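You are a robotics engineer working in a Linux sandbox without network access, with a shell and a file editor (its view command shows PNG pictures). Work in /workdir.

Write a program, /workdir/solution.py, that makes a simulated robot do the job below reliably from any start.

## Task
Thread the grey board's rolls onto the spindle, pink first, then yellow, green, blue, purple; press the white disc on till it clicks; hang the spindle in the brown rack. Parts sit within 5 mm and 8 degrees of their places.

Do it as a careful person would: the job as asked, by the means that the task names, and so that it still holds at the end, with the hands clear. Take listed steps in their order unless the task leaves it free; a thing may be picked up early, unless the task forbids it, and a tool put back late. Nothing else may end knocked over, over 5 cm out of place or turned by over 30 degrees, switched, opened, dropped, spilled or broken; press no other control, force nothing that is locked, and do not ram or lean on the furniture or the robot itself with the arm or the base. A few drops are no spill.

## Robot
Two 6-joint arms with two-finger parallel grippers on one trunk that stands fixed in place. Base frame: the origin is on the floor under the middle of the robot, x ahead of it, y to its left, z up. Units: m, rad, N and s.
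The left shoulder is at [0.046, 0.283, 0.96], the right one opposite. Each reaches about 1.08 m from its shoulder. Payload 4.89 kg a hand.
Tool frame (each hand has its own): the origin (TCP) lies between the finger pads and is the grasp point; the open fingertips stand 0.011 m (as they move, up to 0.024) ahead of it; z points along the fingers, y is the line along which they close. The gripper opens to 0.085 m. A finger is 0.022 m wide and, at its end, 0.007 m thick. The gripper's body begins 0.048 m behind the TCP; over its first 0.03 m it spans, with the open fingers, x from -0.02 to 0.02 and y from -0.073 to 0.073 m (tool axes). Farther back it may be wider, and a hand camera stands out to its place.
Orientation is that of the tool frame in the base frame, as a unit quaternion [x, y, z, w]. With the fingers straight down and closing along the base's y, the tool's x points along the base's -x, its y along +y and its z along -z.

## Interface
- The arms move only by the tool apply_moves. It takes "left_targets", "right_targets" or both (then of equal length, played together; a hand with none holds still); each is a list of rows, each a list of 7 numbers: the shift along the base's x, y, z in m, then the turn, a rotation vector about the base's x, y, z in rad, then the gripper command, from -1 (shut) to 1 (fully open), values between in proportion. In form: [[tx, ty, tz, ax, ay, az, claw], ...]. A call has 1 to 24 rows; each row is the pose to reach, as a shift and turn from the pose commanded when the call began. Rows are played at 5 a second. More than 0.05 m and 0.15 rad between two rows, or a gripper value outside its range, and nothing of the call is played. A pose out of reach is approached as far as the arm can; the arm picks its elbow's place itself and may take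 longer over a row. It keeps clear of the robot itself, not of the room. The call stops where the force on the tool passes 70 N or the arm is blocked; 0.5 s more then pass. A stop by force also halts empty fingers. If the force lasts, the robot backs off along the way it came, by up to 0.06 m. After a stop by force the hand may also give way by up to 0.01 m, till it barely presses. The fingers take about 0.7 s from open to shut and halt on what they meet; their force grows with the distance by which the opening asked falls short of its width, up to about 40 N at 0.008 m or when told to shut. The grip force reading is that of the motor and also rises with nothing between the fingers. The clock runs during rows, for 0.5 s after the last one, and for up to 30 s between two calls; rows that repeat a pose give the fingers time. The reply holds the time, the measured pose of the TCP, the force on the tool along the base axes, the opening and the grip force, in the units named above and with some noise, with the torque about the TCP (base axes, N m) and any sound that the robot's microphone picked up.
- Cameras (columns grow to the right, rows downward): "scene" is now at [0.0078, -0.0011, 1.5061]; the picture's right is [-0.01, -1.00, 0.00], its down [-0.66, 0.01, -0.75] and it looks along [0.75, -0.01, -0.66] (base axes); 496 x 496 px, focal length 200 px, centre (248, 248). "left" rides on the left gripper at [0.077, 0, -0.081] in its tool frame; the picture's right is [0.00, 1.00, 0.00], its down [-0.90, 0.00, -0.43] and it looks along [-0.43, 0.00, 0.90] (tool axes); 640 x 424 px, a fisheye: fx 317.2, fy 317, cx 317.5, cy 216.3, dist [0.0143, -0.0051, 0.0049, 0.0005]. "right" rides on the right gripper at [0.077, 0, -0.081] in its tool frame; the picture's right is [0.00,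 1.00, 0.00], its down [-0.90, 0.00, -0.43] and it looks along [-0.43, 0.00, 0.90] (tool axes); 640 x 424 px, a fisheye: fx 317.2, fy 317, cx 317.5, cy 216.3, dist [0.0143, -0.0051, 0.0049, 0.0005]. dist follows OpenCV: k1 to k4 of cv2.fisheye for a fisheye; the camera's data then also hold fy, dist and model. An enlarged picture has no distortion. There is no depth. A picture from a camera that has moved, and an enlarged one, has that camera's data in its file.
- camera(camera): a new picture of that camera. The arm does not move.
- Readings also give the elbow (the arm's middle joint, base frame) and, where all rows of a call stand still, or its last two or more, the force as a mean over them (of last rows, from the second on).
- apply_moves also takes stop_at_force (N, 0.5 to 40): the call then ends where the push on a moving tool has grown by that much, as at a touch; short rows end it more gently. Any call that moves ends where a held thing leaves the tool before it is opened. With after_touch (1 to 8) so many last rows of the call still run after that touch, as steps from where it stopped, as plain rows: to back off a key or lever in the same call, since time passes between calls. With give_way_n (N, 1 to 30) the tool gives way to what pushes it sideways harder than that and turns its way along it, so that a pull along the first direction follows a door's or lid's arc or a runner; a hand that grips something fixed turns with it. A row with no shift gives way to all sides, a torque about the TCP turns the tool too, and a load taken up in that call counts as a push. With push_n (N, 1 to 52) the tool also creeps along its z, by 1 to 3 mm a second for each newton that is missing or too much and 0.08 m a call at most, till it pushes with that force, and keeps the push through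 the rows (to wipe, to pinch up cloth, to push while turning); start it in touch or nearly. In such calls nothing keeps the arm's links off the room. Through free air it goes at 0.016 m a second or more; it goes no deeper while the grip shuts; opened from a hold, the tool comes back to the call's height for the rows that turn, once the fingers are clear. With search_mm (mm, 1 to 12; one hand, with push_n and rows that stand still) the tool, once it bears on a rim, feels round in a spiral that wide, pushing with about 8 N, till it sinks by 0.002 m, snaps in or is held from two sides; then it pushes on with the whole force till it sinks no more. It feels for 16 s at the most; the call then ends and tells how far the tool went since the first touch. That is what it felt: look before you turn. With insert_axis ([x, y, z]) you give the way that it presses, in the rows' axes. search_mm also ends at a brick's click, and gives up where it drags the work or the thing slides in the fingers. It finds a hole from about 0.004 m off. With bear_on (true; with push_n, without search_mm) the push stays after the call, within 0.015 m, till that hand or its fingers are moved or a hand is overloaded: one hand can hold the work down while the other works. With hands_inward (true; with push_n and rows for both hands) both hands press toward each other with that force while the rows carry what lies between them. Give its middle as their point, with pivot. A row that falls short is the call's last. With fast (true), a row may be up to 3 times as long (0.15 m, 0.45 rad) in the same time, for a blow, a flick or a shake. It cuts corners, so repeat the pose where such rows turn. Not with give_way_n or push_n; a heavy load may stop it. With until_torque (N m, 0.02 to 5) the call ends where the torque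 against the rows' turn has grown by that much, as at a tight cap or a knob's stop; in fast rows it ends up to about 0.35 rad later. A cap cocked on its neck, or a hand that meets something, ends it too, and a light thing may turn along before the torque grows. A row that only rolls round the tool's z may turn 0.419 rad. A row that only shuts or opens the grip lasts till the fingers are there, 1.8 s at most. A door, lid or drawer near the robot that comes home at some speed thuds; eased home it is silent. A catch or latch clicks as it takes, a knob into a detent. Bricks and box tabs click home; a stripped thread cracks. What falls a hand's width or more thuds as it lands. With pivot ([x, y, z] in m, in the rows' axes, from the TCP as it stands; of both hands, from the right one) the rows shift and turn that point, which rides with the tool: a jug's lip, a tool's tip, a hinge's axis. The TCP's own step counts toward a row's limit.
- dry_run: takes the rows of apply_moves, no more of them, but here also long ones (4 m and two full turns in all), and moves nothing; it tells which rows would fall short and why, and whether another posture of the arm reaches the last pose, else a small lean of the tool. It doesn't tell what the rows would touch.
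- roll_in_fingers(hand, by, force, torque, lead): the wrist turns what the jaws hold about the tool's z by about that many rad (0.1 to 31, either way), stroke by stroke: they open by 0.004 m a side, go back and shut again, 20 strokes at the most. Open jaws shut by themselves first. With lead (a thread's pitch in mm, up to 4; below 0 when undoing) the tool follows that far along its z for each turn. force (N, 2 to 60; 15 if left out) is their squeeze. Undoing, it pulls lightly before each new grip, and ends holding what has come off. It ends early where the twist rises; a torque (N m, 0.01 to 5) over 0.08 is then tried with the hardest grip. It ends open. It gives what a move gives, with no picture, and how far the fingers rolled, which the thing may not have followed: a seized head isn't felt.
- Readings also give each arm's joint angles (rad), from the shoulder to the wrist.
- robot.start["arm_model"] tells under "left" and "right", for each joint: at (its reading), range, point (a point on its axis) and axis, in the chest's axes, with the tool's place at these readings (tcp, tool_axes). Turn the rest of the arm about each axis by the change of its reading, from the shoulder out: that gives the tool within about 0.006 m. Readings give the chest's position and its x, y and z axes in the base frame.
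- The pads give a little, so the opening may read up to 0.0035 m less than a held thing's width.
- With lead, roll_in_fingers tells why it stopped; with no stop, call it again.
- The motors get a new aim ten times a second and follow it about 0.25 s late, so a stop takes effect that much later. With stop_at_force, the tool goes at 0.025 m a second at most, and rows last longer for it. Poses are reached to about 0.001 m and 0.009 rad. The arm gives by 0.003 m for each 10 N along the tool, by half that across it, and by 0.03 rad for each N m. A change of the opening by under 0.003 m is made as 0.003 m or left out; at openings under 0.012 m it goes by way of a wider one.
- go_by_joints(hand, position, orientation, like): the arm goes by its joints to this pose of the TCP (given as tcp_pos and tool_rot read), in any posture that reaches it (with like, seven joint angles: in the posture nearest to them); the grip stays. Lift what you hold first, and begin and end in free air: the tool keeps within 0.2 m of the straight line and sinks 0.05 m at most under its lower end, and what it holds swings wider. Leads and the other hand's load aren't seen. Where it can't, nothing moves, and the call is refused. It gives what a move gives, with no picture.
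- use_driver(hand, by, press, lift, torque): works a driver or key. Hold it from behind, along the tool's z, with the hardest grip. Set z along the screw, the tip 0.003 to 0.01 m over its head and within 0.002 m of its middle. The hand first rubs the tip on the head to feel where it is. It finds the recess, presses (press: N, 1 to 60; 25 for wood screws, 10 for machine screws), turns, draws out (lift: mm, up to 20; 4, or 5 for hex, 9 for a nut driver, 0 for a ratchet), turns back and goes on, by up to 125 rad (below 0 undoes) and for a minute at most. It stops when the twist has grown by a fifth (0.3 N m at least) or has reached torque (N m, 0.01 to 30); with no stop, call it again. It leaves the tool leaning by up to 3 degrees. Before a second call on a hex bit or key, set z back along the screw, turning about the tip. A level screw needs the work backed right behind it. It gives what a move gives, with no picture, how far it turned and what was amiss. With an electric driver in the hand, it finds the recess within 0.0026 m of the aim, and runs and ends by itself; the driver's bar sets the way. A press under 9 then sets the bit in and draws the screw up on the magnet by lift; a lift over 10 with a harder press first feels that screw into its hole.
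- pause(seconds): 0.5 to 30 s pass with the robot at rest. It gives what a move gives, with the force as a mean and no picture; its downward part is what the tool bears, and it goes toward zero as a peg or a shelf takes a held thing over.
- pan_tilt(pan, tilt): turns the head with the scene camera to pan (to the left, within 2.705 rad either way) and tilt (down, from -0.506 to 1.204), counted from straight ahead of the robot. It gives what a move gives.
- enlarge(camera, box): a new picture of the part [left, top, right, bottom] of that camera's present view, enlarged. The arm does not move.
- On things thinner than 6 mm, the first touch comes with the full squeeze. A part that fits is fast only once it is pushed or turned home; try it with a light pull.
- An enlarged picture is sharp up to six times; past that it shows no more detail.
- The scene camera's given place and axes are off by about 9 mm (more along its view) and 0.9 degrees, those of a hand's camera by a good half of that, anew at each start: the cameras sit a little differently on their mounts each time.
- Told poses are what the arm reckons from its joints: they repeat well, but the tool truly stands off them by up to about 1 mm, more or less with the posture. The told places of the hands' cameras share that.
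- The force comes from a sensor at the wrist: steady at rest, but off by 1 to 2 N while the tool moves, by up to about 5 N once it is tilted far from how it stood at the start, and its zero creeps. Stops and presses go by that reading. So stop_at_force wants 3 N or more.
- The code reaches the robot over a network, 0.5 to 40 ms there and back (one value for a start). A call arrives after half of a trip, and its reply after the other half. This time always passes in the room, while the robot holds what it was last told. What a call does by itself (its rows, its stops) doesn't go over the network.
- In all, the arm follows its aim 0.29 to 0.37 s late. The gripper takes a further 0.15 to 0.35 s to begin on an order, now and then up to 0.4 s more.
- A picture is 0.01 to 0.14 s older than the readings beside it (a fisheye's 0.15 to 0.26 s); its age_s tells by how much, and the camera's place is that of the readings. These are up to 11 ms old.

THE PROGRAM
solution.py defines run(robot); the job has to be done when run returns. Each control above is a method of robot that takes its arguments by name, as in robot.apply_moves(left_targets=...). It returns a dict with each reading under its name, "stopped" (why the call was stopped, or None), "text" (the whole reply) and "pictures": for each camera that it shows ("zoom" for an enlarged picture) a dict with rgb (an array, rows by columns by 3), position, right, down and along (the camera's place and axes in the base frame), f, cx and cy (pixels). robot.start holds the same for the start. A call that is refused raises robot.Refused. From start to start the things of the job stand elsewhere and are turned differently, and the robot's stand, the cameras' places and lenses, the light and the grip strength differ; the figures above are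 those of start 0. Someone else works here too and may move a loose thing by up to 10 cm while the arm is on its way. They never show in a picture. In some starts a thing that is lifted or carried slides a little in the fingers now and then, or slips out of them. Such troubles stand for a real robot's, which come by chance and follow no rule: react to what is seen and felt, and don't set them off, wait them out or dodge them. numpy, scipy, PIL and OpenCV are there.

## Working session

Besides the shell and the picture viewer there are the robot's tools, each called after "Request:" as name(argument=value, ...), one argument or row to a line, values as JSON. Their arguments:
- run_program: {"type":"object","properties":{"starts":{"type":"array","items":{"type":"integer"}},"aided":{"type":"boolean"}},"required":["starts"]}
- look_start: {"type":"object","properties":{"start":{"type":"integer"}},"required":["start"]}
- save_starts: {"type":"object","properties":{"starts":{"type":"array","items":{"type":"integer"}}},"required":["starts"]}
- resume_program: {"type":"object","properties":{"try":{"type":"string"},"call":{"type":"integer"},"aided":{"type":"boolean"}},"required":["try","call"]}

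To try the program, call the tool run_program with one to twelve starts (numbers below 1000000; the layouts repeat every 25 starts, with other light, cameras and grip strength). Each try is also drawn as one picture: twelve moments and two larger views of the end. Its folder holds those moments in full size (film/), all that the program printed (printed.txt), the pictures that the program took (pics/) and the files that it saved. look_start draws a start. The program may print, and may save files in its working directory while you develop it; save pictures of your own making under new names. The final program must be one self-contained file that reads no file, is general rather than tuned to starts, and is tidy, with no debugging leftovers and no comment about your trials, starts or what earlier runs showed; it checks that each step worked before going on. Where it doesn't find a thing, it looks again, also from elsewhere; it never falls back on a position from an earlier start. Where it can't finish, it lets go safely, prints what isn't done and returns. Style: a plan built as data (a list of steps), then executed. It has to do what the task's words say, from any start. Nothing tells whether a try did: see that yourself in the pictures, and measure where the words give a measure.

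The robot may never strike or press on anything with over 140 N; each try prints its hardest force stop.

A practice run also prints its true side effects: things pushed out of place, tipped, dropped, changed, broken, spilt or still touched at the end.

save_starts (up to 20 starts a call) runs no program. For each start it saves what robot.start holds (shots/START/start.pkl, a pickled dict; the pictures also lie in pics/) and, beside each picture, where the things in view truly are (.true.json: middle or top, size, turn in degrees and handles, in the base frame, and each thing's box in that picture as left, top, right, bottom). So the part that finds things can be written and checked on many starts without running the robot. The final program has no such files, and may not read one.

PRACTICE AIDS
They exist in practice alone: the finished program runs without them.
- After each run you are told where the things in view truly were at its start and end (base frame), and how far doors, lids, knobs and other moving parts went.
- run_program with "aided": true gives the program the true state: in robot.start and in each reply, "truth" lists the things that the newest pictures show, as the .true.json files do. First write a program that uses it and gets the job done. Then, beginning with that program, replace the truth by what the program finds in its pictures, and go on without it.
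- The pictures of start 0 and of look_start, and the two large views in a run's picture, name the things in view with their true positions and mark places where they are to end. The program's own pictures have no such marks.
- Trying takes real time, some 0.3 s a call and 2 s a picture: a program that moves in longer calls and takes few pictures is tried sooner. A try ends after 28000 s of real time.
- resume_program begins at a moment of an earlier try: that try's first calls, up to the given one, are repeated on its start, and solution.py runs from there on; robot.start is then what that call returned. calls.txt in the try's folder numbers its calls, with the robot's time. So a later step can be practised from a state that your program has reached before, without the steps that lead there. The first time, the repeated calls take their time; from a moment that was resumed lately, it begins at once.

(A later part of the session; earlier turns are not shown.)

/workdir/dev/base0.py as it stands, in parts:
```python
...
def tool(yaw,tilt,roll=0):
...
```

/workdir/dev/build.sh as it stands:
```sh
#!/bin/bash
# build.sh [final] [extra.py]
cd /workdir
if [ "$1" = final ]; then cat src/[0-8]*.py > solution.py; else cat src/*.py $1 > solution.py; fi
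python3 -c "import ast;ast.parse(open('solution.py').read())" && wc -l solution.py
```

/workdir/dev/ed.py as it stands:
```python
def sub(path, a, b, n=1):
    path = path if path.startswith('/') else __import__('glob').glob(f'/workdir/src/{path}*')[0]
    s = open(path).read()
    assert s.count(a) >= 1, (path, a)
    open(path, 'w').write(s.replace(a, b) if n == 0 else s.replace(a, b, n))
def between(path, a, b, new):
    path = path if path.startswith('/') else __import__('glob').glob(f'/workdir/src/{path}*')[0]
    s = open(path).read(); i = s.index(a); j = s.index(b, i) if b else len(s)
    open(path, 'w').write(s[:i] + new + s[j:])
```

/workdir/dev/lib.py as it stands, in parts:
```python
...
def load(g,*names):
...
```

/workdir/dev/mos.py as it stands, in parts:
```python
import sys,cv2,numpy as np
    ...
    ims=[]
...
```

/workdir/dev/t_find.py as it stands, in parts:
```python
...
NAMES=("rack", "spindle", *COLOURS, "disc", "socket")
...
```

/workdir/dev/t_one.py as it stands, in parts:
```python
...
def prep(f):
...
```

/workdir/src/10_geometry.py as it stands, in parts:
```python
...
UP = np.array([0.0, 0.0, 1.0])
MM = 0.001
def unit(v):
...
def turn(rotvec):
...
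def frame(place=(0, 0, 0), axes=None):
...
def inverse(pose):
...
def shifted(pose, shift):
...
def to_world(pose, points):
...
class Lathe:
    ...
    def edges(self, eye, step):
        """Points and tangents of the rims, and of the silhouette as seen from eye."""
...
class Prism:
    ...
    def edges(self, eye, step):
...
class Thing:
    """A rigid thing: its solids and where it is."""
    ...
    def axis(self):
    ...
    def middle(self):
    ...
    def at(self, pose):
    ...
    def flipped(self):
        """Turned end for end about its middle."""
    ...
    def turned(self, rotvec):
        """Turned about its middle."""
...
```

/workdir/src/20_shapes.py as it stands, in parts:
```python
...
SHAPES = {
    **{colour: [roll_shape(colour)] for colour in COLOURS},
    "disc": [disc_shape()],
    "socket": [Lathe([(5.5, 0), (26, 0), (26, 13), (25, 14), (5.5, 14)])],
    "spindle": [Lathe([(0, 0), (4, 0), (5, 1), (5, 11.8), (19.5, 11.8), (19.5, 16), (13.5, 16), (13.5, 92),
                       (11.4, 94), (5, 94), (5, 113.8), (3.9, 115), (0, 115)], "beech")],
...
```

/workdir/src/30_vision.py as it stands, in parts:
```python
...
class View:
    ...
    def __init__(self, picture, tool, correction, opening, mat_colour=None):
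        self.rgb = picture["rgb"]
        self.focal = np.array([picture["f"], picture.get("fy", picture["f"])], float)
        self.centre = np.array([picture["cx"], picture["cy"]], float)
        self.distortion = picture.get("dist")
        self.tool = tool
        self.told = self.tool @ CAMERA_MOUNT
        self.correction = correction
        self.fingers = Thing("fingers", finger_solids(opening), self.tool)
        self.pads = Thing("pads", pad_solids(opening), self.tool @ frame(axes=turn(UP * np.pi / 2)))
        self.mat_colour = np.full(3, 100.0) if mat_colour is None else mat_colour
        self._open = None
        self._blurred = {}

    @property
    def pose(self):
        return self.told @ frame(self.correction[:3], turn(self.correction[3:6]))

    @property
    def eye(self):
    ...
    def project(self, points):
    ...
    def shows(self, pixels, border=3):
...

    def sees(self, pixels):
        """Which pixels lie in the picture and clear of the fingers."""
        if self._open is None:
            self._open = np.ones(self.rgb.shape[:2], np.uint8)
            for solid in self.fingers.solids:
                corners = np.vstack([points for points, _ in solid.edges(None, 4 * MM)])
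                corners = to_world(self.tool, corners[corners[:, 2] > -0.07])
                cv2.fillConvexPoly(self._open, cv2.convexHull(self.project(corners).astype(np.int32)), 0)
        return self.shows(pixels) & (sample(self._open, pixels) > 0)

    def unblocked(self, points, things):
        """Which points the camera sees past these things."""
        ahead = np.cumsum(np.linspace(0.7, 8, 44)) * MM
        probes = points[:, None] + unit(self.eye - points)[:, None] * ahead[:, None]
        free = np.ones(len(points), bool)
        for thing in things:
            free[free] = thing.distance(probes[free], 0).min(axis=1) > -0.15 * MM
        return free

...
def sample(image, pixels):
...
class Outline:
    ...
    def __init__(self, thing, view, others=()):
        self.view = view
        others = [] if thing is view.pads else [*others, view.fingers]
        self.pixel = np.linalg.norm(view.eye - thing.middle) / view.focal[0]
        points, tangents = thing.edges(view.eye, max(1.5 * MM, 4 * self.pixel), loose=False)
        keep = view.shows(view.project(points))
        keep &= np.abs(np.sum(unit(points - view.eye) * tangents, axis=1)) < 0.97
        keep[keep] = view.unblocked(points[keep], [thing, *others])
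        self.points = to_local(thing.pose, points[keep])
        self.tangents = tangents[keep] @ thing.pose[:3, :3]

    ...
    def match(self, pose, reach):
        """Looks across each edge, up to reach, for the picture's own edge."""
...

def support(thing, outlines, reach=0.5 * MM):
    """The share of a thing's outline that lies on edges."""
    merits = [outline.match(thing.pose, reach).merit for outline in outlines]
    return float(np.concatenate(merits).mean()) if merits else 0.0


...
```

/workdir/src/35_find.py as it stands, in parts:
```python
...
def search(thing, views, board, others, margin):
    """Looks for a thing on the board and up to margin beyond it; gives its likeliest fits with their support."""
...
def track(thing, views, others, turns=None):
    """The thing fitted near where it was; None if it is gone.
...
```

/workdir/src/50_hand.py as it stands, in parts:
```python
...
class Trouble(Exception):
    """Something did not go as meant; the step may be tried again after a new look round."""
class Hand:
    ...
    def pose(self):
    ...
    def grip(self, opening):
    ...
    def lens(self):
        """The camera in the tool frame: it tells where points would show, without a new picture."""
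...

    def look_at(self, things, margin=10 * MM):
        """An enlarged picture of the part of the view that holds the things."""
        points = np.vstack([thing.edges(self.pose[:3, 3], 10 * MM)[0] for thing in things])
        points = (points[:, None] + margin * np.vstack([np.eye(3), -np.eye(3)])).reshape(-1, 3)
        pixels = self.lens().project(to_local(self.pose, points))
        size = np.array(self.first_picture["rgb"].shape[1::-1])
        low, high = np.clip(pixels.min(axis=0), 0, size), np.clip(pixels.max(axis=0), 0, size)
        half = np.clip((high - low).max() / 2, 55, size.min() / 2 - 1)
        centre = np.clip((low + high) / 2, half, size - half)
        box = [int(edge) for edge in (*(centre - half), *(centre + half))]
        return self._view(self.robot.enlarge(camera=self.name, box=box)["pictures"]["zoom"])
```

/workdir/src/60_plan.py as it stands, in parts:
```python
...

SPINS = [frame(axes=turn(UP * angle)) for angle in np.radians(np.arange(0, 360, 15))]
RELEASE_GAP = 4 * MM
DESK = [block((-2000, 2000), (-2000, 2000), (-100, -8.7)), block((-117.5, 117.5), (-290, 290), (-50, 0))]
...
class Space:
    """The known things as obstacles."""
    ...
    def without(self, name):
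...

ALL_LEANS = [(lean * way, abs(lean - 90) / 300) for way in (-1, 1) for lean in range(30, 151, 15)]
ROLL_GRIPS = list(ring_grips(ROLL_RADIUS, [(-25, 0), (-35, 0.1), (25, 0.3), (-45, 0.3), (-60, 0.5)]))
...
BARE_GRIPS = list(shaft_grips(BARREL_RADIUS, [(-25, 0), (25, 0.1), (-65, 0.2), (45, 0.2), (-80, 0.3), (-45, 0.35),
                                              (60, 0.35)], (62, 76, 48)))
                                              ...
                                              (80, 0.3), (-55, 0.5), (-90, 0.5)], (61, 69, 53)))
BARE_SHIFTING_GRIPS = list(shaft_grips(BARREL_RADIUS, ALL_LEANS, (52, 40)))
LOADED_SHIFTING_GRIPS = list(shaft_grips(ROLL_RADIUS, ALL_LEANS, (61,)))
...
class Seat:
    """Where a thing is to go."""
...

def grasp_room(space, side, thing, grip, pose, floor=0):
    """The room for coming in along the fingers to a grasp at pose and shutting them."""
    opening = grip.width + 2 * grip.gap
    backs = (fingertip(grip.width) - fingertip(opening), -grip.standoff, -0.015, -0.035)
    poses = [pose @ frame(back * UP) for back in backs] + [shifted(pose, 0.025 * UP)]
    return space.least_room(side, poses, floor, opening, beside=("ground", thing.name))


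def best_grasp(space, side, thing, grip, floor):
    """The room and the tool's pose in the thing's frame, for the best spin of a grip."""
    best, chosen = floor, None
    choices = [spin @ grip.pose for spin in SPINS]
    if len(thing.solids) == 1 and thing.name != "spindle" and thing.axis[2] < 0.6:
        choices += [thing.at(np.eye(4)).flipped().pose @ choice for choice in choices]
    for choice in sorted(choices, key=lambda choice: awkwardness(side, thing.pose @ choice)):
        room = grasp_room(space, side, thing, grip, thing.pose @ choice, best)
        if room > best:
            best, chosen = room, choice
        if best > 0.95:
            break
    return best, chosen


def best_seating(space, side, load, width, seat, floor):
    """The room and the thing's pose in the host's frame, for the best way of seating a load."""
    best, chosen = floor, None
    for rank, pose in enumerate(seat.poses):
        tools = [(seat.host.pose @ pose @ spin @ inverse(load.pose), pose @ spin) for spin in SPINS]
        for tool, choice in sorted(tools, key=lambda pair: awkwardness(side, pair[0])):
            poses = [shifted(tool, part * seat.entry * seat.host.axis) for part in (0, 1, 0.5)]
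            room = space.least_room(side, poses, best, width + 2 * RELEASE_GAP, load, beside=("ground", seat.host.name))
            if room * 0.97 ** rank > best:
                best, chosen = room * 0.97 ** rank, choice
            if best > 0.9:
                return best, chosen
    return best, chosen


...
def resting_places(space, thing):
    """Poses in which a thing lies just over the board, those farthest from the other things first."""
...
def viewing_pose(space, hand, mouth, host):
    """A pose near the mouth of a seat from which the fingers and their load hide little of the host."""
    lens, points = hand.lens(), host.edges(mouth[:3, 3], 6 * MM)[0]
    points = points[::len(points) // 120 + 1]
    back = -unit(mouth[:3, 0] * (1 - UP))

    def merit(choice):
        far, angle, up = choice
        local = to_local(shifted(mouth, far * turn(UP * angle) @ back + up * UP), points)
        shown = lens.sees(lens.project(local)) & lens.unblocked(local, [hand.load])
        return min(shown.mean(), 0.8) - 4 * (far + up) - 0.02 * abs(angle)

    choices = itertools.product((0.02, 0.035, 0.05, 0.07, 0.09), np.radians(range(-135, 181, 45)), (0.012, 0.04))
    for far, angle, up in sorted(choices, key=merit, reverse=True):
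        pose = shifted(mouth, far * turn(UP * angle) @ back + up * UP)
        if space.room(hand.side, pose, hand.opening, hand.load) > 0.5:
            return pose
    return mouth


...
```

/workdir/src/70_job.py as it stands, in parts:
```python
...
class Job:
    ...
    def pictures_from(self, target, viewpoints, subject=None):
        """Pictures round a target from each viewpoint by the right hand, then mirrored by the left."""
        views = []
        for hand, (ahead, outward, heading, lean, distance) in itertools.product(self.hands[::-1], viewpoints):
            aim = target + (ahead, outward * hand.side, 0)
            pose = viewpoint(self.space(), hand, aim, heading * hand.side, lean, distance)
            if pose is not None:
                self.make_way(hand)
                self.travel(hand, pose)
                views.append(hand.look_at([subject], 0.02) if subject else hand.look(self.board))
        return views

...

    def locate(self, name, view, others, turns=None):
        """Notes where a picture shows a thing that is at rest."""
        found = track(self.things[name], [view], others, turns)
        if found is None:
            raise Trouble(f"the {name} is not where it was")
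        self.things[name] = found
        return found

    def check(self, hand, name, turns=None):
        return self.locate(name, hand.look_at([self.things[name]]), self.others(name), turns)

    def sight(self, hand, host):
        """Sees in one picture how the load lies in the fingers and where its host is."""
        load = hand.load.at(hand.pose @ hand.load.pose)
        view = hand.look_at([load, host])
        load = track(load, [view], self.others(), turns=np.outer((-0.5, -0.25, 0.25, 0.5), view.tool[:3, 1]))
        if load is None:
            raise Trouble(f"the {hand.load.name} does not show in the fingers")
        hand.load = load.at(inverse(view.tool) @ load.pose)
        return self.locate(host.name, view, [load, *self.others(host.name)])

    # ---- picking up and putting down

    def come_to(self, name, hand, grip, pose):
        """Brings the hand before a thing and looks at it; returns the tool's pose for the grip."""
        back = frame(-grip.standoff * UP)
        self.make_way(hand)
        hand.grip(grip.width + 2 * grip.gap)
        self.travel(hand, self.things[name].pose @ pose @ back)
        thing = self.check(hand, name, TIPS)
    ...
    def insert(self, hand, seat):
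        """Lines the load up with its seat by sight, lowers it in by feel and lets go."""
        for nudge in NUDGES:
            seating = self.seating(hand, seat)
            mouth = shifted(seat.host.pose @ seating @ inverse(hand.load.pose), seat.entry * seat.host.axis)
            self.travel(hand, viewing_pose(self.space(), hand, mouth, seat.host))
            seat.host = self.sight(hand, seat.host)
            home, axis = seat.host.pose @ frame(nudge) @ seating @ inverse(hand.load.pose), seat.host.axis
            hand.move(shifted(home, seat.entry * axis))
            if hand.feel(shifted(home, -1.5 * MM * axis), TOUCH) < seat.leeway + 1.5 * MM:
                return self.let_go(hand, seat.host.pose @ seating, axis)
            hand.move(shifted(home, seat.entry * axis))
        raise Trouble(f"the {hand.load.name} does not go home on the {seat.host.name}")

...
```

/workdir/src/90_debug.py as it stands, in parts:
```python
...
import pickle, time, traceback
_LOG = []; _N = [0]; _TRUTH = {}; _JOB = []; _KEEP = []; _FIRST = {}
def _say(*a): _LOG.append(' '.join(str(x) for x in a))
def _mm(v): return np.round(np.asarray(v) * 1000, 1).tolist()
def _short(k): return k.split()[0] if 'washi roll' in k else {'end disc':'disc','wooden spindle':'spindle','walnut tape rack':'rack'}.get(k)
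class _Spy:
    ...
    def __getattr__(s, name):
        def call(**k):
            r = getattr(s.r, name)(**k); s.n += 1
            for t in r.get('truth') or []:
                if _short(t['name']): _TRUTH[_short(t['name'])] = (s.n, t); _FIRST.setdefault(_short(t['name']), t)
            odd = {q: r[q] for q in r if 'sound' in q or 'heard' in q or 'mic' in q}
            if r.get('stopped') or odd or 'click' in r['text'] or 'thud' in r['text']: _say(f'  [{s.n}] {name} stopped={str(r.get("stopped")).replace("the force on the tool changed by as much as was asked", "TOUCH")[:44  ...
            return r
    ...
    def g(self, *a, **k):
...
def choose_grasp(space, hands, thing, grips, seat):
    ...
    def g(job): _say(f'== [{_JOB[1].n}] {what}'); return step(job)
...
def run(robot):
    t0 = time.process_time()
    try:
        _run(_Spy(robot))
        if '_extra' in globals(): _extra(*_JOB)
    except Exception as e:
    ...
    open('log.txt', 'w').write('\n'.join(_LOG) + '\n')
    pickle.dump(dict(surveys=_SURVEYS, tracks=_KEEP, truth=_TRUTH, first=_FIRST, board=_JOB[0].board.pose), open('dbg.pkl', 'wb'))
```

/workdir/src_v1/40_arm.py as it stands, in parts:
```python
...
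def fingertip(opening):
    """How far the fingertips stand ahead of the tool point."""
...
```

```bash
cd /workdir; python3 dev/sum.py '013_start[37]'; awk '/== .*hang/,0' runs/013_start3/log.txt | cut -c1-150;  awk '/== .*hang/,0' runs/013_start7/log.txt | cut -c1-150; head -14 runs/013_start2/log.txt | cut -c1-130;  head -14 runs/013_start0/log.txt | cut -c1-130
```

```text
# 013_start3 cpu 27 calls 206 [
# 013_start7 cpu 48 calls 274 [
  [61] track#2 socket sup 0.34 n6 moved [0.7,0.5,-0.1] turned 0.2  
  [132] track#17 spindle sup 0.33 n1 moved [-0.7,-5.8,-1.4] turned 0.0 true@132 [-0.7,-5.2,-0.1] tilt 0.0/0 LOST
!! [132] TROUBLE the spindle is not where it was
  [134] feel short 8.8 off [0.6,-0.1,8.8] F [1.7,-0.3,0.7]
== [186] hang the spindle in the rack
  grasp spindle right lean 60 cost 0.00
  [187] grip right 65.0 -> 65.0 0.0N
  [191] track#30 spindle sup 0.48 n2 moved [0.5, 0.5, -0.1] turned 0.4 true@191 [0.9, 0.6, 0.4] tilt 0.2/0 
  [193] feel short 0.1 off [-0.3, -0.0, -0.4] F [0.7, -4.5, -1.6]
  [194] grip right 35.0 -> 43.3 42.9N
  [198] track#31 spindle sup 0.61 n2 moved [0.7, 2.8, 0.4] turned 0.7 true@198 [-1.2, -0.8, -0.3] tilt 90.6/90 
  [198] track#32 rack sup 0.54 n1 moved [0.6, 0.3, -2.2] turned 0.0 true@198 [0.4, -0.1, -0.7] tilt 0.0/0 
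  [200] feel short 0.7 off [0.5, 0.3, 0.7] F [0.2, -2.9, -0.1]
  [201] grip right 52.3 -> 52.1 0.1N
  [203] track#33 spindle sup 0.56 n1 moved [1.3, -2.9, 0.8] turned 2.6 true@203 [-1.3, -0.0, -0.4] tilt 90.0/90 
== [203] take the hands away
cpu 27 calls 206 [[0.0, 2.8, -0.7, 5.8, 5.3, -7.0, 0.1], [-1.4, 3.3, -2.2, -3.4, 4.1, 4.1, -0.8]]
== [252] hang the spindle in the rack
  grasp spindle right lean 60 cost 0.00
  [253] grip right 65.0 -> 64.8 0.1N
  [257] track#42 spindle sup 0.47 n2 moved [-0.8, -0.6, 0.5] turned 0.4 true@257 [0.5, 1.4, 1.4] tilt 0.5/0 
  [259] feel short -0.1 off [0.2, 0.2, 0.1] F [0.6, 0.2, 1.1]
  [260] grip right 35.0 -> 43.2 44.9N
  [266] track#43 spindle sup 0.45 n2 moved [0.7, -3.1, -1.5] turned 0.7 true@266 [0.1, 1.1, -0.4] tilt 88.0/88 
  [266] track#44 rack sup 0.54 n1 moved [-0.5, 0.4, -1.0] turned 0.0 true@266 [-0.3, 0.8, -0.7] tilt 8.5/9 
  [268] feel short 0.2 off [0.4, -0.1, 0.1] F [1.2, -1.5, -0.2]
  [269] grip right 52.2 -> 52.1 0.0N
  [271] track#45 spindle sup 0.55 n1 moved [0.4, 0.5, 0.8] turned 0.0 true@271 [0.1, 1.5, 0.4] tilt 87.4/87 
== [271] take the hands away
cpu 48 calls 274 [[4.6, -4.1, -2.1, 1.6, -9.5, -6.1, -0.4], [0.3, 0.7, 9.3, -3.1, -5.1, -10.1, -0.3]]
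== [0] find the grey board
== [6] find the things
  search rack [0.45] at [728.7, -100.7, 791.6] true@32 [-0.3, -0.7, 0.6] tilt 0.5/0
  search spindle [0.4, 0.27, 0.19, 0.16] at [947.0, -48.8, 764.8] true@32 [1.0, 0.2, -1.2] tilt 95.1/95
  [45] track#1 spindle sup 0.39 n6 moved [-0.4, 0.8, 1.4] turned 0.2 true@45 [0.6, 1.0, 0.3] tilt 95.0/95 
  search pink [0.49, 0.37] at [857.9, 155.9, 765.6] true@45 [-0.1, -0.1, -0.4] tilt 2.6/0
  search yellow [0.46] at [815.8, -259.8, 766.2] true@45 [-0.2, 0.2, 0.2] tilt 3.0/0
  search green [0.49] at [652.4, 160.8, 766.3] true@45 [-0.6, -0.2, 0.3] tilt 1.5/0
  search blue [0.54] at [673.8, -201.2, 766.3] true@45 [-0.2, -0.2, 0.3] tilt 1.1/0
  search purple [0.45] at [696.7, -2.6, 766.4] true@45 [-0.3, -0.6, 0.4] tilt 1.5/0
  search disc [0.46, 0.29, 0.28, 0.27] at [681.0, -288.6, 761.2] true@45 [-0.0, 0.4, 0.2] tilt 20.5/19
  search socket [0.42] at [769.9, 85.0, 765.2] 
== [45] stand the spindle in the board's socket
  grasp spindle None
== [0] find the grey board
== [6] find the things
  search rack [0.48] at [880.5, -114.4, 792.0] true@33 [-0.5, -0.4, 1.0] tilt 0.4/0
  search spindle [0.41, 0.22, 0.2, 0.16] at [1061.6, -50.3, 765.8] true@33 [-0.4, -0.3, -0.2] tilt 95.7/95
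  [53] track#1 spindle sup 0.34 n6 moved [-0.2, 0.4, 1.2] turned 0.7 true@53 [-0.5, 0.1, 1.1] tilt 95.1/95 
  search pink [0.51] at [816.5, 186.8, 766.2] true@53 [0.5, -1.2, 0.2] tilt 3.1/0
  search yellow [0.57, 0.3, 0.29] at [979.4, -295.9, 763.0] true@53 [0.4, 0.1, -2.0] tilt 23.0/21
  search green [0.5] at [791.6, 89.8, 766.9] true@53 [-0.4, -1.2, 0.9] tilt 1.8/0
  search blue [0.58] at [748.2, -45.3, 767.1] true@53 [0.2, -0.3, 1.1] tilt 0.7/0
  search purple [0.48] at [774.1, -128.1, 766.8] true@53 [0.1, -0.1, 0.8] tilt 0.7/0
  search disc [0.42, 0.35, 0.28, 0.28] at [971.3, -173.1, 762.8] true@53 [-0.7, -0.1, 0.8] tilt 24.4/25
  [71] track#2 disc sup 0.40 n6 moved [0.6, 1.2, 0.0] turned 0.7 true@71 [-0.1, 1.1, 0.8] tilt 24.7/25 
  search socket [0.47] at [864.9, -6.7, 766.1] 
== [71] stand the spindle in the board's socket
```

```bash
cd /workdir/dev; python3 - <<'EOF'
from ed import *
sub('90','first=_FIRST,','first=_FIRST, things=[(x.name, len(x.solids), x.pose) for x in _JOB[0].things.values()],')
sub('30','''def support(thing, outlines, reach=0.5 * MM):
    """The share of a thing's outline that lies on edges."""
    merits = [outline.match(thing.pose, reach).merit for outline in outlines]''','''def support(thing, outlines):
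    """The share of a thing's outline that lies on edges, to within what the cameras' aim is good for."""
    reaches = [max(0.0035 * np.linalg.norm(outline.view.eye - thing.middle), 0.5 * MM) for outline in outlines]
    merits = [outline.match(thing.pose, reach).merit for outline, reach in zip(outlines, reaches)]''')
EOF
cat > t_shift.py <<'EOF'
from t_one import *
class H:
    def __init__(s,n): s.name=n; s.side=1 if n=='left' else -1
HS=[H('left'),H('right')]
def world(r):
    f=(glob.glob(f'/workdir/runs/{r}/log.pkl')+glob.glob(f'/workdir/runs/{r}/dbg.pkl'))[0]; c=f'/workdir/dev/w_{r}.pkl'
    if not os.path.exists(c):
        V,b,T=prep(f); W=[]
        for n in NAMES: W.append(search(Thing(n,SHAPES[n],np.eye(4)),V,b,W,0.15 if n=='spindle' else .06)[0][0])
        pickle.dump([(t.name,t.pose) for t in [b]+W],open(c,'wb'))
    W={n:Thing(n,SHAPES[n],p) for n,p in pickle.load(open(c,'rb'))}; return W.pop('board'),W
def lean(g): return round(np.degrees(np.arctan2(-g.pose[2,0],-g.pose[2,2])))
def go(r):
    b,W=world(r); S=W['spindle']; sp=Space(b,W.values()); rest=sp.without('spindle'); t0=time.time()
    seat=Seat(W['socket'],[frame((0,0,2.2*MM))],.017,0)
    o=f'{r} {mm(S.middle)} axis {S.axis}\n'
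    for h in HS: o+=f'  {h.name} '+str([(lean(g),round(g.gap*1000),round(float(q),1)) for g in BARE_SHIFTING_GRIPS[:] if (q:=best_grasp(sp,h.side,S,g,-.3)[0])>-.3 and g.pose[2,3]+(g.pose[2,2]*(fingertip(g.width)-(11 if g.gap>.01 else 7)*MM))>.05])+'\n'
    P=resting_places(rest,S); ok=list(itertools.islice((p for p in P if choose_grasp(Space(b,[S.at(b.pose@p),*rest.things[1:]]),HS,S.at(b.pose@p),BARE_GRIPS,seat)),8))
    c=choose_grasp(sp,HS,S,BARE_SHIFTING_GRIPS,Seat(b,ok,.02,.02))
    return o+f'  places {len(P)} ok {len(ok)} choice {c and (c[0].name,lean(c[1]),c[1].cost)} {time.time()-t0:.0f}s'
if __name__=='__main__':
    with Pool(2) as p: print('\n'.join(p.map(go,sys.argv[1:],1)))
EOF
export OMP_NUM_THREADS=1 OPENBLAS_NUM_THREADS=1; python3 t_shift.py 013_start2 013_start0 008_start14 008_start16 008_start20; python3 mos.py /tmp/m.jpg 4 400 ../runs/013_start7/dbg_17_spindle.jpg ../runs/013_start7/dbg_02_socket.jpg ../runs/013_start3/dbg_31_spindle.jpg ../runs/013_start3/dbg_32_rack.jpg
```

```text
013_start2 [947.0, -48.8, 764.9] axis [ 1.    0.03 -0.09]
  left [(-105, 11, -0.1), (-105, 6, -0.1), (-120, 6, 0.6), (-135, 11, -0.3), (-135, 6, 0.7), (-150, 11, -0.3), (-150, 6, 0.0), (105, 11, -0.1), (105, 6, -0.1), (120, 6, 0.6), (135, 11, -0.3), (135, 6, 1.0)]
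  right [(-105, 11, -0.1), (-105, 6, -0.0), (-120, 11, -0.0), (-120, 6, -0.0), (-135, 11, -0.2), (-135, 6, -0.2), (90, 11, -0.2), (90, 6, -0.2), (105, 11, -0.1), (105, 6, 0.9), (120, 6, 1.0), (135, 6, 0.9)]
  places 36 ok 8 choice ('right', 105, 0.36) 7s
013_start0 [1061.7, -50.2, 765.8] axis [ 0.99 -0.13 -0.1 ]
  left []
  right [(-135, 6, -0.2), (135, 6, -0.2)]
  places 36 ok 8 choice ('right', -135, 0.46) 6s
008_start14 [1053.3, -167.2, 765.1] axis [ 0.99  0.04 -0.09]
  left []
  right [(-135, 11, -0.1), (-135, 6, -0.1), (-150, 11, -0.3), (-150, 6, -0.3), (120, 11, -0.2), (120, 6, -0.1), (135, 6, 1.0)]
  places 36 ok 8 choice ('right', 135, 0.4) 6s
008_start16 [944.7, -100.4, 766.0] axis [ 0.99 -0.07 -0.09]
  left [(-120, 6, 0.2), (-135, 6, 0.2), (-150, 11, -0.1), (-150, 6, -0.1), (120, 6, 0.2), (135, 6, 0.1)]
  right [(-105, 11, 0.2), (-105, 6, 0.2), (-120, 11, -0.1), (-120, 6, 0.3), (-135, 11, -0.2), (-135, 6, 0.3), (105, 11, 1.0), (105, 6, 1.0), (120, 6, 1.0), (135, 6, 0.1)]
  places 36 ok 8 choice ('right', 105, 0.05) 5s
008_start20 [955.0, -59.6, 765.8] axis [ 0.99 -0.11 -0.1 ]
  left [(-105, 11, -0.3), (-105, 6, -0.2), (-120, 11, 0.2), (-120, 6, 0.2), (-135, 6, 0.1), (-150, 11, -0.0), (-150, 6, -0.0), (105, 11, -0.3), (105, 6, -0.2), (120, 11, 0.2), (120, 6, 0.2), (135, 6, 1.0)]
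  right [(-105, 6, 0.6), (-120, 11, 0.6), (-120, 6, 0.6), (-135, 11, -0.1), (-135, 6, 0.4), (90, 11, -0.1), (90, 6, -0.1), (105, 6, 0.9), (120, 11, 0.9), (120, 6, 1.0), (135, 6, 1.0)]
  places 36 ok 8 choice ('right', 120, 0.1) 6s[ WARN:0@0.013] global loadsave.cpp:275 findDecoder imread_('../runs/013_start7/dbg_02_socket.jpg'): can't open/read file: check file path/integrity
Traceback (most recent call last):
  File "/workdir/dev/mos.py", line 15, in <module>
    mos(sys.argv[4:],sys.argv[1],int(sys.argv[2]),int(sys.argv[3]))
    ~~~^^^^^^^^^^^^^^^^^^^^^^^^^^^^^^^^^^^^^^^^^^^^^^^^^^^^^^^^^^^^
  File "/workdir/dev/mos.py", line 7, in mos
    im=cv2.resize(im,(w,int(im.shape[0]*w/im.shape[1])),interpolation=cv2.INTER_AREA if w<im.shape[1] else cv2.INTER_CUBIC)
                            ^^^^^^^^
AttributeError: 'NoneType' object has no attribute 'shape'
```

View /tmp/m.jpg

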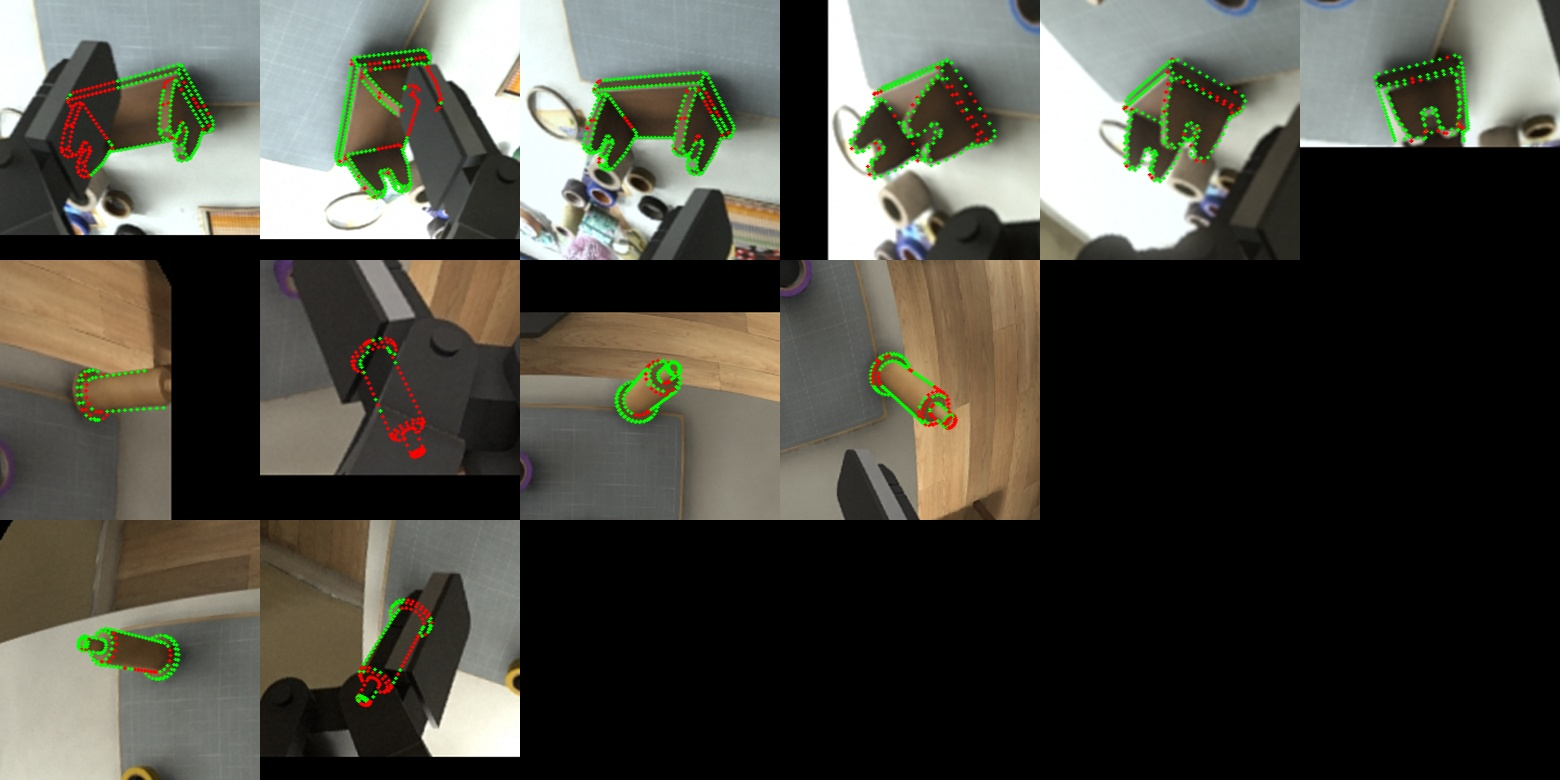

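```bash
cd /workdir/dev; python3 - <<'EOF'
from ed import *
sub('30','''        keep = view.shows(view.project(points))
''','''        pixels, among_fingers = view.project(points), np.linalg.norm(points - view.eye, axis=1) < 0.17
        keep = view.sees(pixels) | view.shows(pixels) & among_fingers
''')
sub('60','''SPINS = [frame(axes=turn(UP * angle)) for angle in np.radians(np.arange(0, 360, 15))]
''','')
sub('60','''def grasp_room(''','''def spins(pose, tool):
    """Even turns about the axis of a thing at pose, one of which leaves the jaws of the tool on it level."""
    first = np.arctan2(pose[2, 1], pose[2, 0]) - np.arctan2(tool[1, 1], tool[0, 1])
    return [frame(axes=turn(UP * (first + angle))) for angle in np.radians(np.arange(0, 360, 15))]


def grasp_room(''')
sub('60','for spin in SPINS]\n    if len','for spin in spins(thing.pose, grip.pose)]\n    if len')
sub('60','''    choices = [spin @ grip.pose for spin in spins(thing.pose, grip.pose)]
    if len(thing.solids) == 1 and thing.name != "spindle" and thing.axis[2] < 0.6:
        choices += [thing.at(np.eye(4)).flipped().pose @ choice for choice in choices]
''','''    tools = [grip.pose]
    if thing.name != "spindle" and thing.axis[2] < 0.6:
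        tools.append(thing.at(np.eye(4)).flipped().pose @ grip.pose)
    choices = [spin @ tool for tool in tools for spin in spins(thing.pose, tool)]
''')
sub('60','''        tools = [(seat.host.pose @ pose @ spin @ inverse(load.pose), pose @ spin) for spin in SPINS]
''','''        tools = [(seat.host.pose @ pose @ spin @ inverse(load.pose), pose @ spin)
                 for spin in spins(seat.host.pose @ pose, inverse(load.pose))]
''')
sub('60','ALL_LEANS, (52, 40))','ALL_LEANS, (52, 40, 72, 30))')
sub('60','for lean in range(30, 151, 15)]','for lean in range(20, 161, 14)]')
EOF
cat > t_far.py <<'EOF'
from t_shift import *
def go(a):
    r,dx,yaw=a; b,W=world(r); S=W['spindle']; S=W['spindle']=S.turned(UP*yaw).at(shifted(S.turned(UP*yaw).pose,[dx,0,0]))
    sp=Space(b,W.values()); rest=sp.without('spindle'); t0=time.time()
    c=choose_grasp(sp,HS,S,BARE_SHIFTING_GRIPS,Seat(b,resting_places(rest,S)[:8],.02,.02))
    return f"{r} {S.middle[0]:.2f} yaw {np.degrees(yaw):.0f} {c and (c[0].name,lean(c[1]),round(c[1].cost,2),round(grasp_room(sp,c[0].side,S,c[1],S.pose@c[2]),1))} {time.time()-t0:.0f}s"
if __name__=='__main__':
    with Pool(2) as p: print('\n'.join(p.map(go,[(r,dx,y) for r in('013_start0','008_start14') for dx,y in[(0,0),(.02,0),(.04,0),(0,.5),(0,-.5),(-.03,1.5),(0,3.1)]]+[('013_start2',0,0),('008_start16',0,0),('008_start20',0,0)],1)))
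EOF
export OMP_NUM_THREADS=1 OPENBLAS_NUM_THREADS=1; python3 t_far.py; ls ../runs/013_start7/dbg_0[12]*; python3 mos.py /tmp/m.jpg 4 400 ../runs/013_start7/dbg_17_spindle.jpg ../runs/013_start7/dbg_14_spindle.jpg ../runs/013_start3/dbg_31_spindle.jpg ../runs/013_start3/dbg_32_rack.jpg
```

```text
013_start0 1.06 yaw 0 ('right', -146, 0.37, np.float64(0.3)) 3s
013_start0 1.08 yaw 0 None 3s
013_start0 1.10 yaw 0 None 2s
013_start0 1.06 yaw 29 ('right', 132, 0.32, np.float64(0.5)) 3s
013_start0 1.06 yaw -29 None 3s
013_start0 1.03 yaw 86 None 3s
013_start0 1.06 yaw 178 None 3s
008_start14 1.05 yaw 0 ('right', 132, 0.2, 1) 1s
008_start14 1.07 yaw 0 ('right', 132, 0.2, np.float64(0.9)) 1s
008_start14 1.09 yaw 0 ('right', 132, 0.32, np.float64(0.5)) 3s
008_start14 1.05 yaw 29 ('right', -132, 0.39, np.float64(0.8)) 3s
008_start14 1.05 yaw -29 ('right', -146, 0.37, np.float64(0.9)) 2s
008_start14 1.02 yaw 86 None 4s
008_start14 1.05 yaw 178 ('right', -62, 0.46, 1) 2s
013_start2 0.95 yaw 0 ('right', 118, 0.09, 1) 0s
008_start16 0.94 yaw 0 ('right', 118, 0.09, 1) 0s
008_start20 0.96 yaw 0 ('right', 118, 0.09, 1) 0sls: cannot access '../runs/013_start7/dbg_0[12]*': No such file or directory
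[ WARN:0@0.016] global loadsave.cpp:275 findDecoder imread_('../runs/013_start7/dbg_14_spindle.jpg'): can't open/read file: check file path/integrity
Traceback (most recent call last):
  File "/workdir/dev/mos.py", line 15, in <module>
    mos(sys.argv[4:],sys.argv[1],int(sys.argv[2]),int(sys.argv[3]))
    ~~~^^^^^^^^^^^^^^^^^^^^^^^^^^^^^^^^^^^^^^^^^^^^^^^^^^^^^^^^^^^^
  File "/workdir/dev/mos.py", line 7, in mos
    im=cv2.resize(im,(w,int(im.shape[0]*w/im.shape[1])),interpolation=cv2.INTER_AREA if w<im.shape[1] else cv2.INTER_CUBIC)
                            ^^^^^^^^
AttributeError: 'NoneType' object has no attribute 'shape'
```

```bash
cd /workdir/dev; ls ../runs/013_start7 | tr '\n' ' '; ls ../runs/013_start3 | tr '\n' ' '
```

```text
calls.txt dbg.pkl dbg_03_spindle.jpg dbg_04_spindle.jpg dbg_05_socket.jpg dbg_06_spindle.jpg dbg_07_pink.jpg dbg_08_pink.jpg dbg_09_spindle.jpg dbg_10_pink.jpg dbg_11_yellow.jpg dbg_12_yellow.jpg dbg_13_spindle.jpg dbg_14_yellow.jpg dbg_15_green.jpg dbg_16_green.jpg dbg_17_spindle.jpg dbg_25_green.jpg dbg_26_green.jpg dbg_27_spindle.jpg dbg_28_green.jpg dbg_29_blue.jpg dbg_30_blue.jpg dbg_31_spindle.jpg dbg_32_blue.jpg dbg_33_purple.jpg dbg_34_purple.jpg dbg_35_spindle.jpg dbg_36_purple.jpg dbg_37_disc.jpg dbg_38_disc.jpg dbg_39_spindle.jpg dbg_40_disc.jpg dbg_41_spindle.jpg dbg_42_spindle.jpg dbg_43_spindle.jpg dbg_44_rack.jpg dbg_45_spindle.jpg film film.png log.txt pics printed.txt solution.py calls.txt dbg.pkl dbg_01_spindle.jpg dbg_02_spindle.jpg dbg_03_socket.jpg dbg_04_spindle.jpg dbg_05_pink.jpg dbg_06_pink.jpg dbg_07_spindle.jpg dbg_08_pink.jpg dbg_09_yellow.jpg dbg_10_yellow.jpg dbg_11_spindle.jpg dbg_12_yellow.jpg dbg_13_green.jpg dbg_14_green.jpg dbg_15_spindle.jpg dbg_16_green.jpg dbg_17_blue.jpg dbg_18_blue.jpg dbg_19_spindle.jpg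 dbg_20_blue.jpg dbg_21_purple.jpg dbg_22_purple.jpg dbg_23_spindle.jpg dbg_24_purple.jpg dbg_25_disc.jpg dbg_26_disc.jpg dbg_27_spindle.jpg dbg_28_disc.jpg dbg_29_spindle.jpg dbg_30_spindle.jpg dbg_31_spindle.jpg dbg_32_rack.jpg dbg_33_spindle.jpg film film.png log.txt pics printed.txt solution.py 
```

```bash
cd /workdir/dev; python3 mos.py /tmp/m2.jpg 4 400 ../runs/013_start7/dbg_17_spindle.jpg ../runs/013_start7/dbg_13_spindle.jpg ../runs/013_start3/dbg_31_spindle.jpg ../runs/013_start3/dbg_32_rack.jpg
```

```text
(no output)
```

View /tmp/m2.jpg

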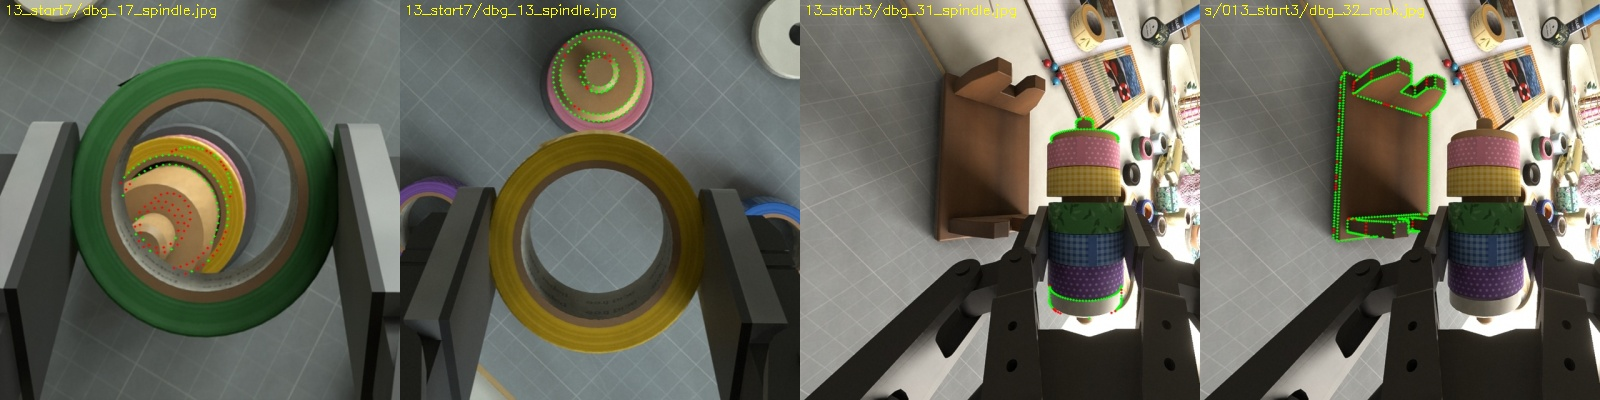

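```bash
cd /workdir/dev; python3 - <<'EOF'
from ed import *
between('30','    def sees(self','    def unblocked','''    def cover(self, points):
        """Marks the part of the picture that these points span as hidden."""
        cv2.fillConvexPoly(self._open, cv2.convexHull(self.project(points).astype(np.int32)), 0)

    def sees(self, pixels):
        """Which pixels lie in the picture and clear of the fingers."""
        return self.shows(pixels) & (sample(self._open, pixels) > 0)

''')
sub('30','''        self._open = None
        self._blurred = {}
''','''        self._blurred = {}
        self._open = np.ones(self.rgb.shape[:2], np.uint8)
        for solid in self.fingers.solids:
            corners = np.vstack([points for points, _ in solid.edges(None, 4 * MM)])
            self.cover(to_world(tool, corners[corners[:, 2] > -0.07]))
''')
sub('60','''    back = -unit(mouth[:3, 0] * (1 - UP))
''','''    lens.cover(hand.load.edges(lens.eye, 4 * MM)[0])
    back = -unit(mouth[:3, 0] * (1 - UP))
''')
sub('60','''        shown = lens.sees(lens.project(local)) & lens.unblocked(local, [hand.load])
        return min(shown.mean(), 0.8) - 4''','''        return lens.sees(lens.project(local)).mean() - 4''')
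between('70','    def locate(','    # ---- picking','''    def check(self, hand, name, turns=None):
        """Takes a close look at a thing that is at rest, and notes where it is."""
        thing, others = self.things[name], self.others(name)
        if hand.load:
            others.append(hand.load.at(hand.pose @ hand.load.pose))
        found = track(thing, [hand.look_at(thing)], others, turns)
        if found is None:
            raise Trouble(f"the {name} is not where it was")
        self.things[name] = found
        return found

    def check_load(self, hand):
        """Sees how the load lies in the fingers."""
        load = hand.load.at(hand.pose @ hand.load.pose)
        view = hand.look_at(load)
        load = track(load, [view], self.others(), np.outer((-0.25, 0.25, -0.5, 0.5), view.tool[:3, 1]))
        if load is None:
            raise Trouble(f"the {hand.load.name} does not show in the fingers")
        hand.load = load.at(inverse(view.tool) @ load.pose)

''')
sub('70','''            seat.host = self.sight(hand, seat.host)
''','''            self.check_load(hand)
            seat.host = self.check(hand, seat.host.name)
''')
sub('70','hand.look_at([subject], 0.02)','hand.look_at(subject, 0.02)')
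sub('50','''    def look_at(self, things, margin=10 * MM):
        """An enlarged picture of the part of the view that holds the things."""
        points = np.vstack([thing.edges(self.pose[:3, 3], 10 * MM)[0] for thing in things])
''','''    def look_at(self, thing, margin=10 * MM):
        """An enlarged picture of the part of the view that holds the thing."""
        points = thing.edges(self.pose[:3, 3], 10 * MM)[0]
''')
sub('90','''                if _short(t['name']): _TRUTH[''','''                n = _short(t['name']); j = _JOB[0]
                if n in _TRUTH and n in j.things and n in _REST:
                    d = np.array(t['centre']) - _TRUTH[n][1]['centre']
                    if np.abs(d).max() > .0015 or abs(t['tilt'] - _TRUTH[n][1]['tilt']) > 2 or n == 'rack' and abs(t['yaw'] - _TRUTH[n][1]['yaw']) > 1.5: _say(f"!! [{_TRUTH[n][0]}-{s.n}] SHIFT {n} {_mm(d)} yaw {t['yaw'] - _TRUTH[n][1]['yaw']} tilt {t['tilt']}")
                (_REST.add if n in j.things else _REST.discard)(n)
                if _short(t['name']): _TRUTH[''')
sub('90','_FIRST = {}','_FIRST = {}; _REST = set()')
EOF
cd ..; dev/build.sh
```

```text
1611 solution.py
```

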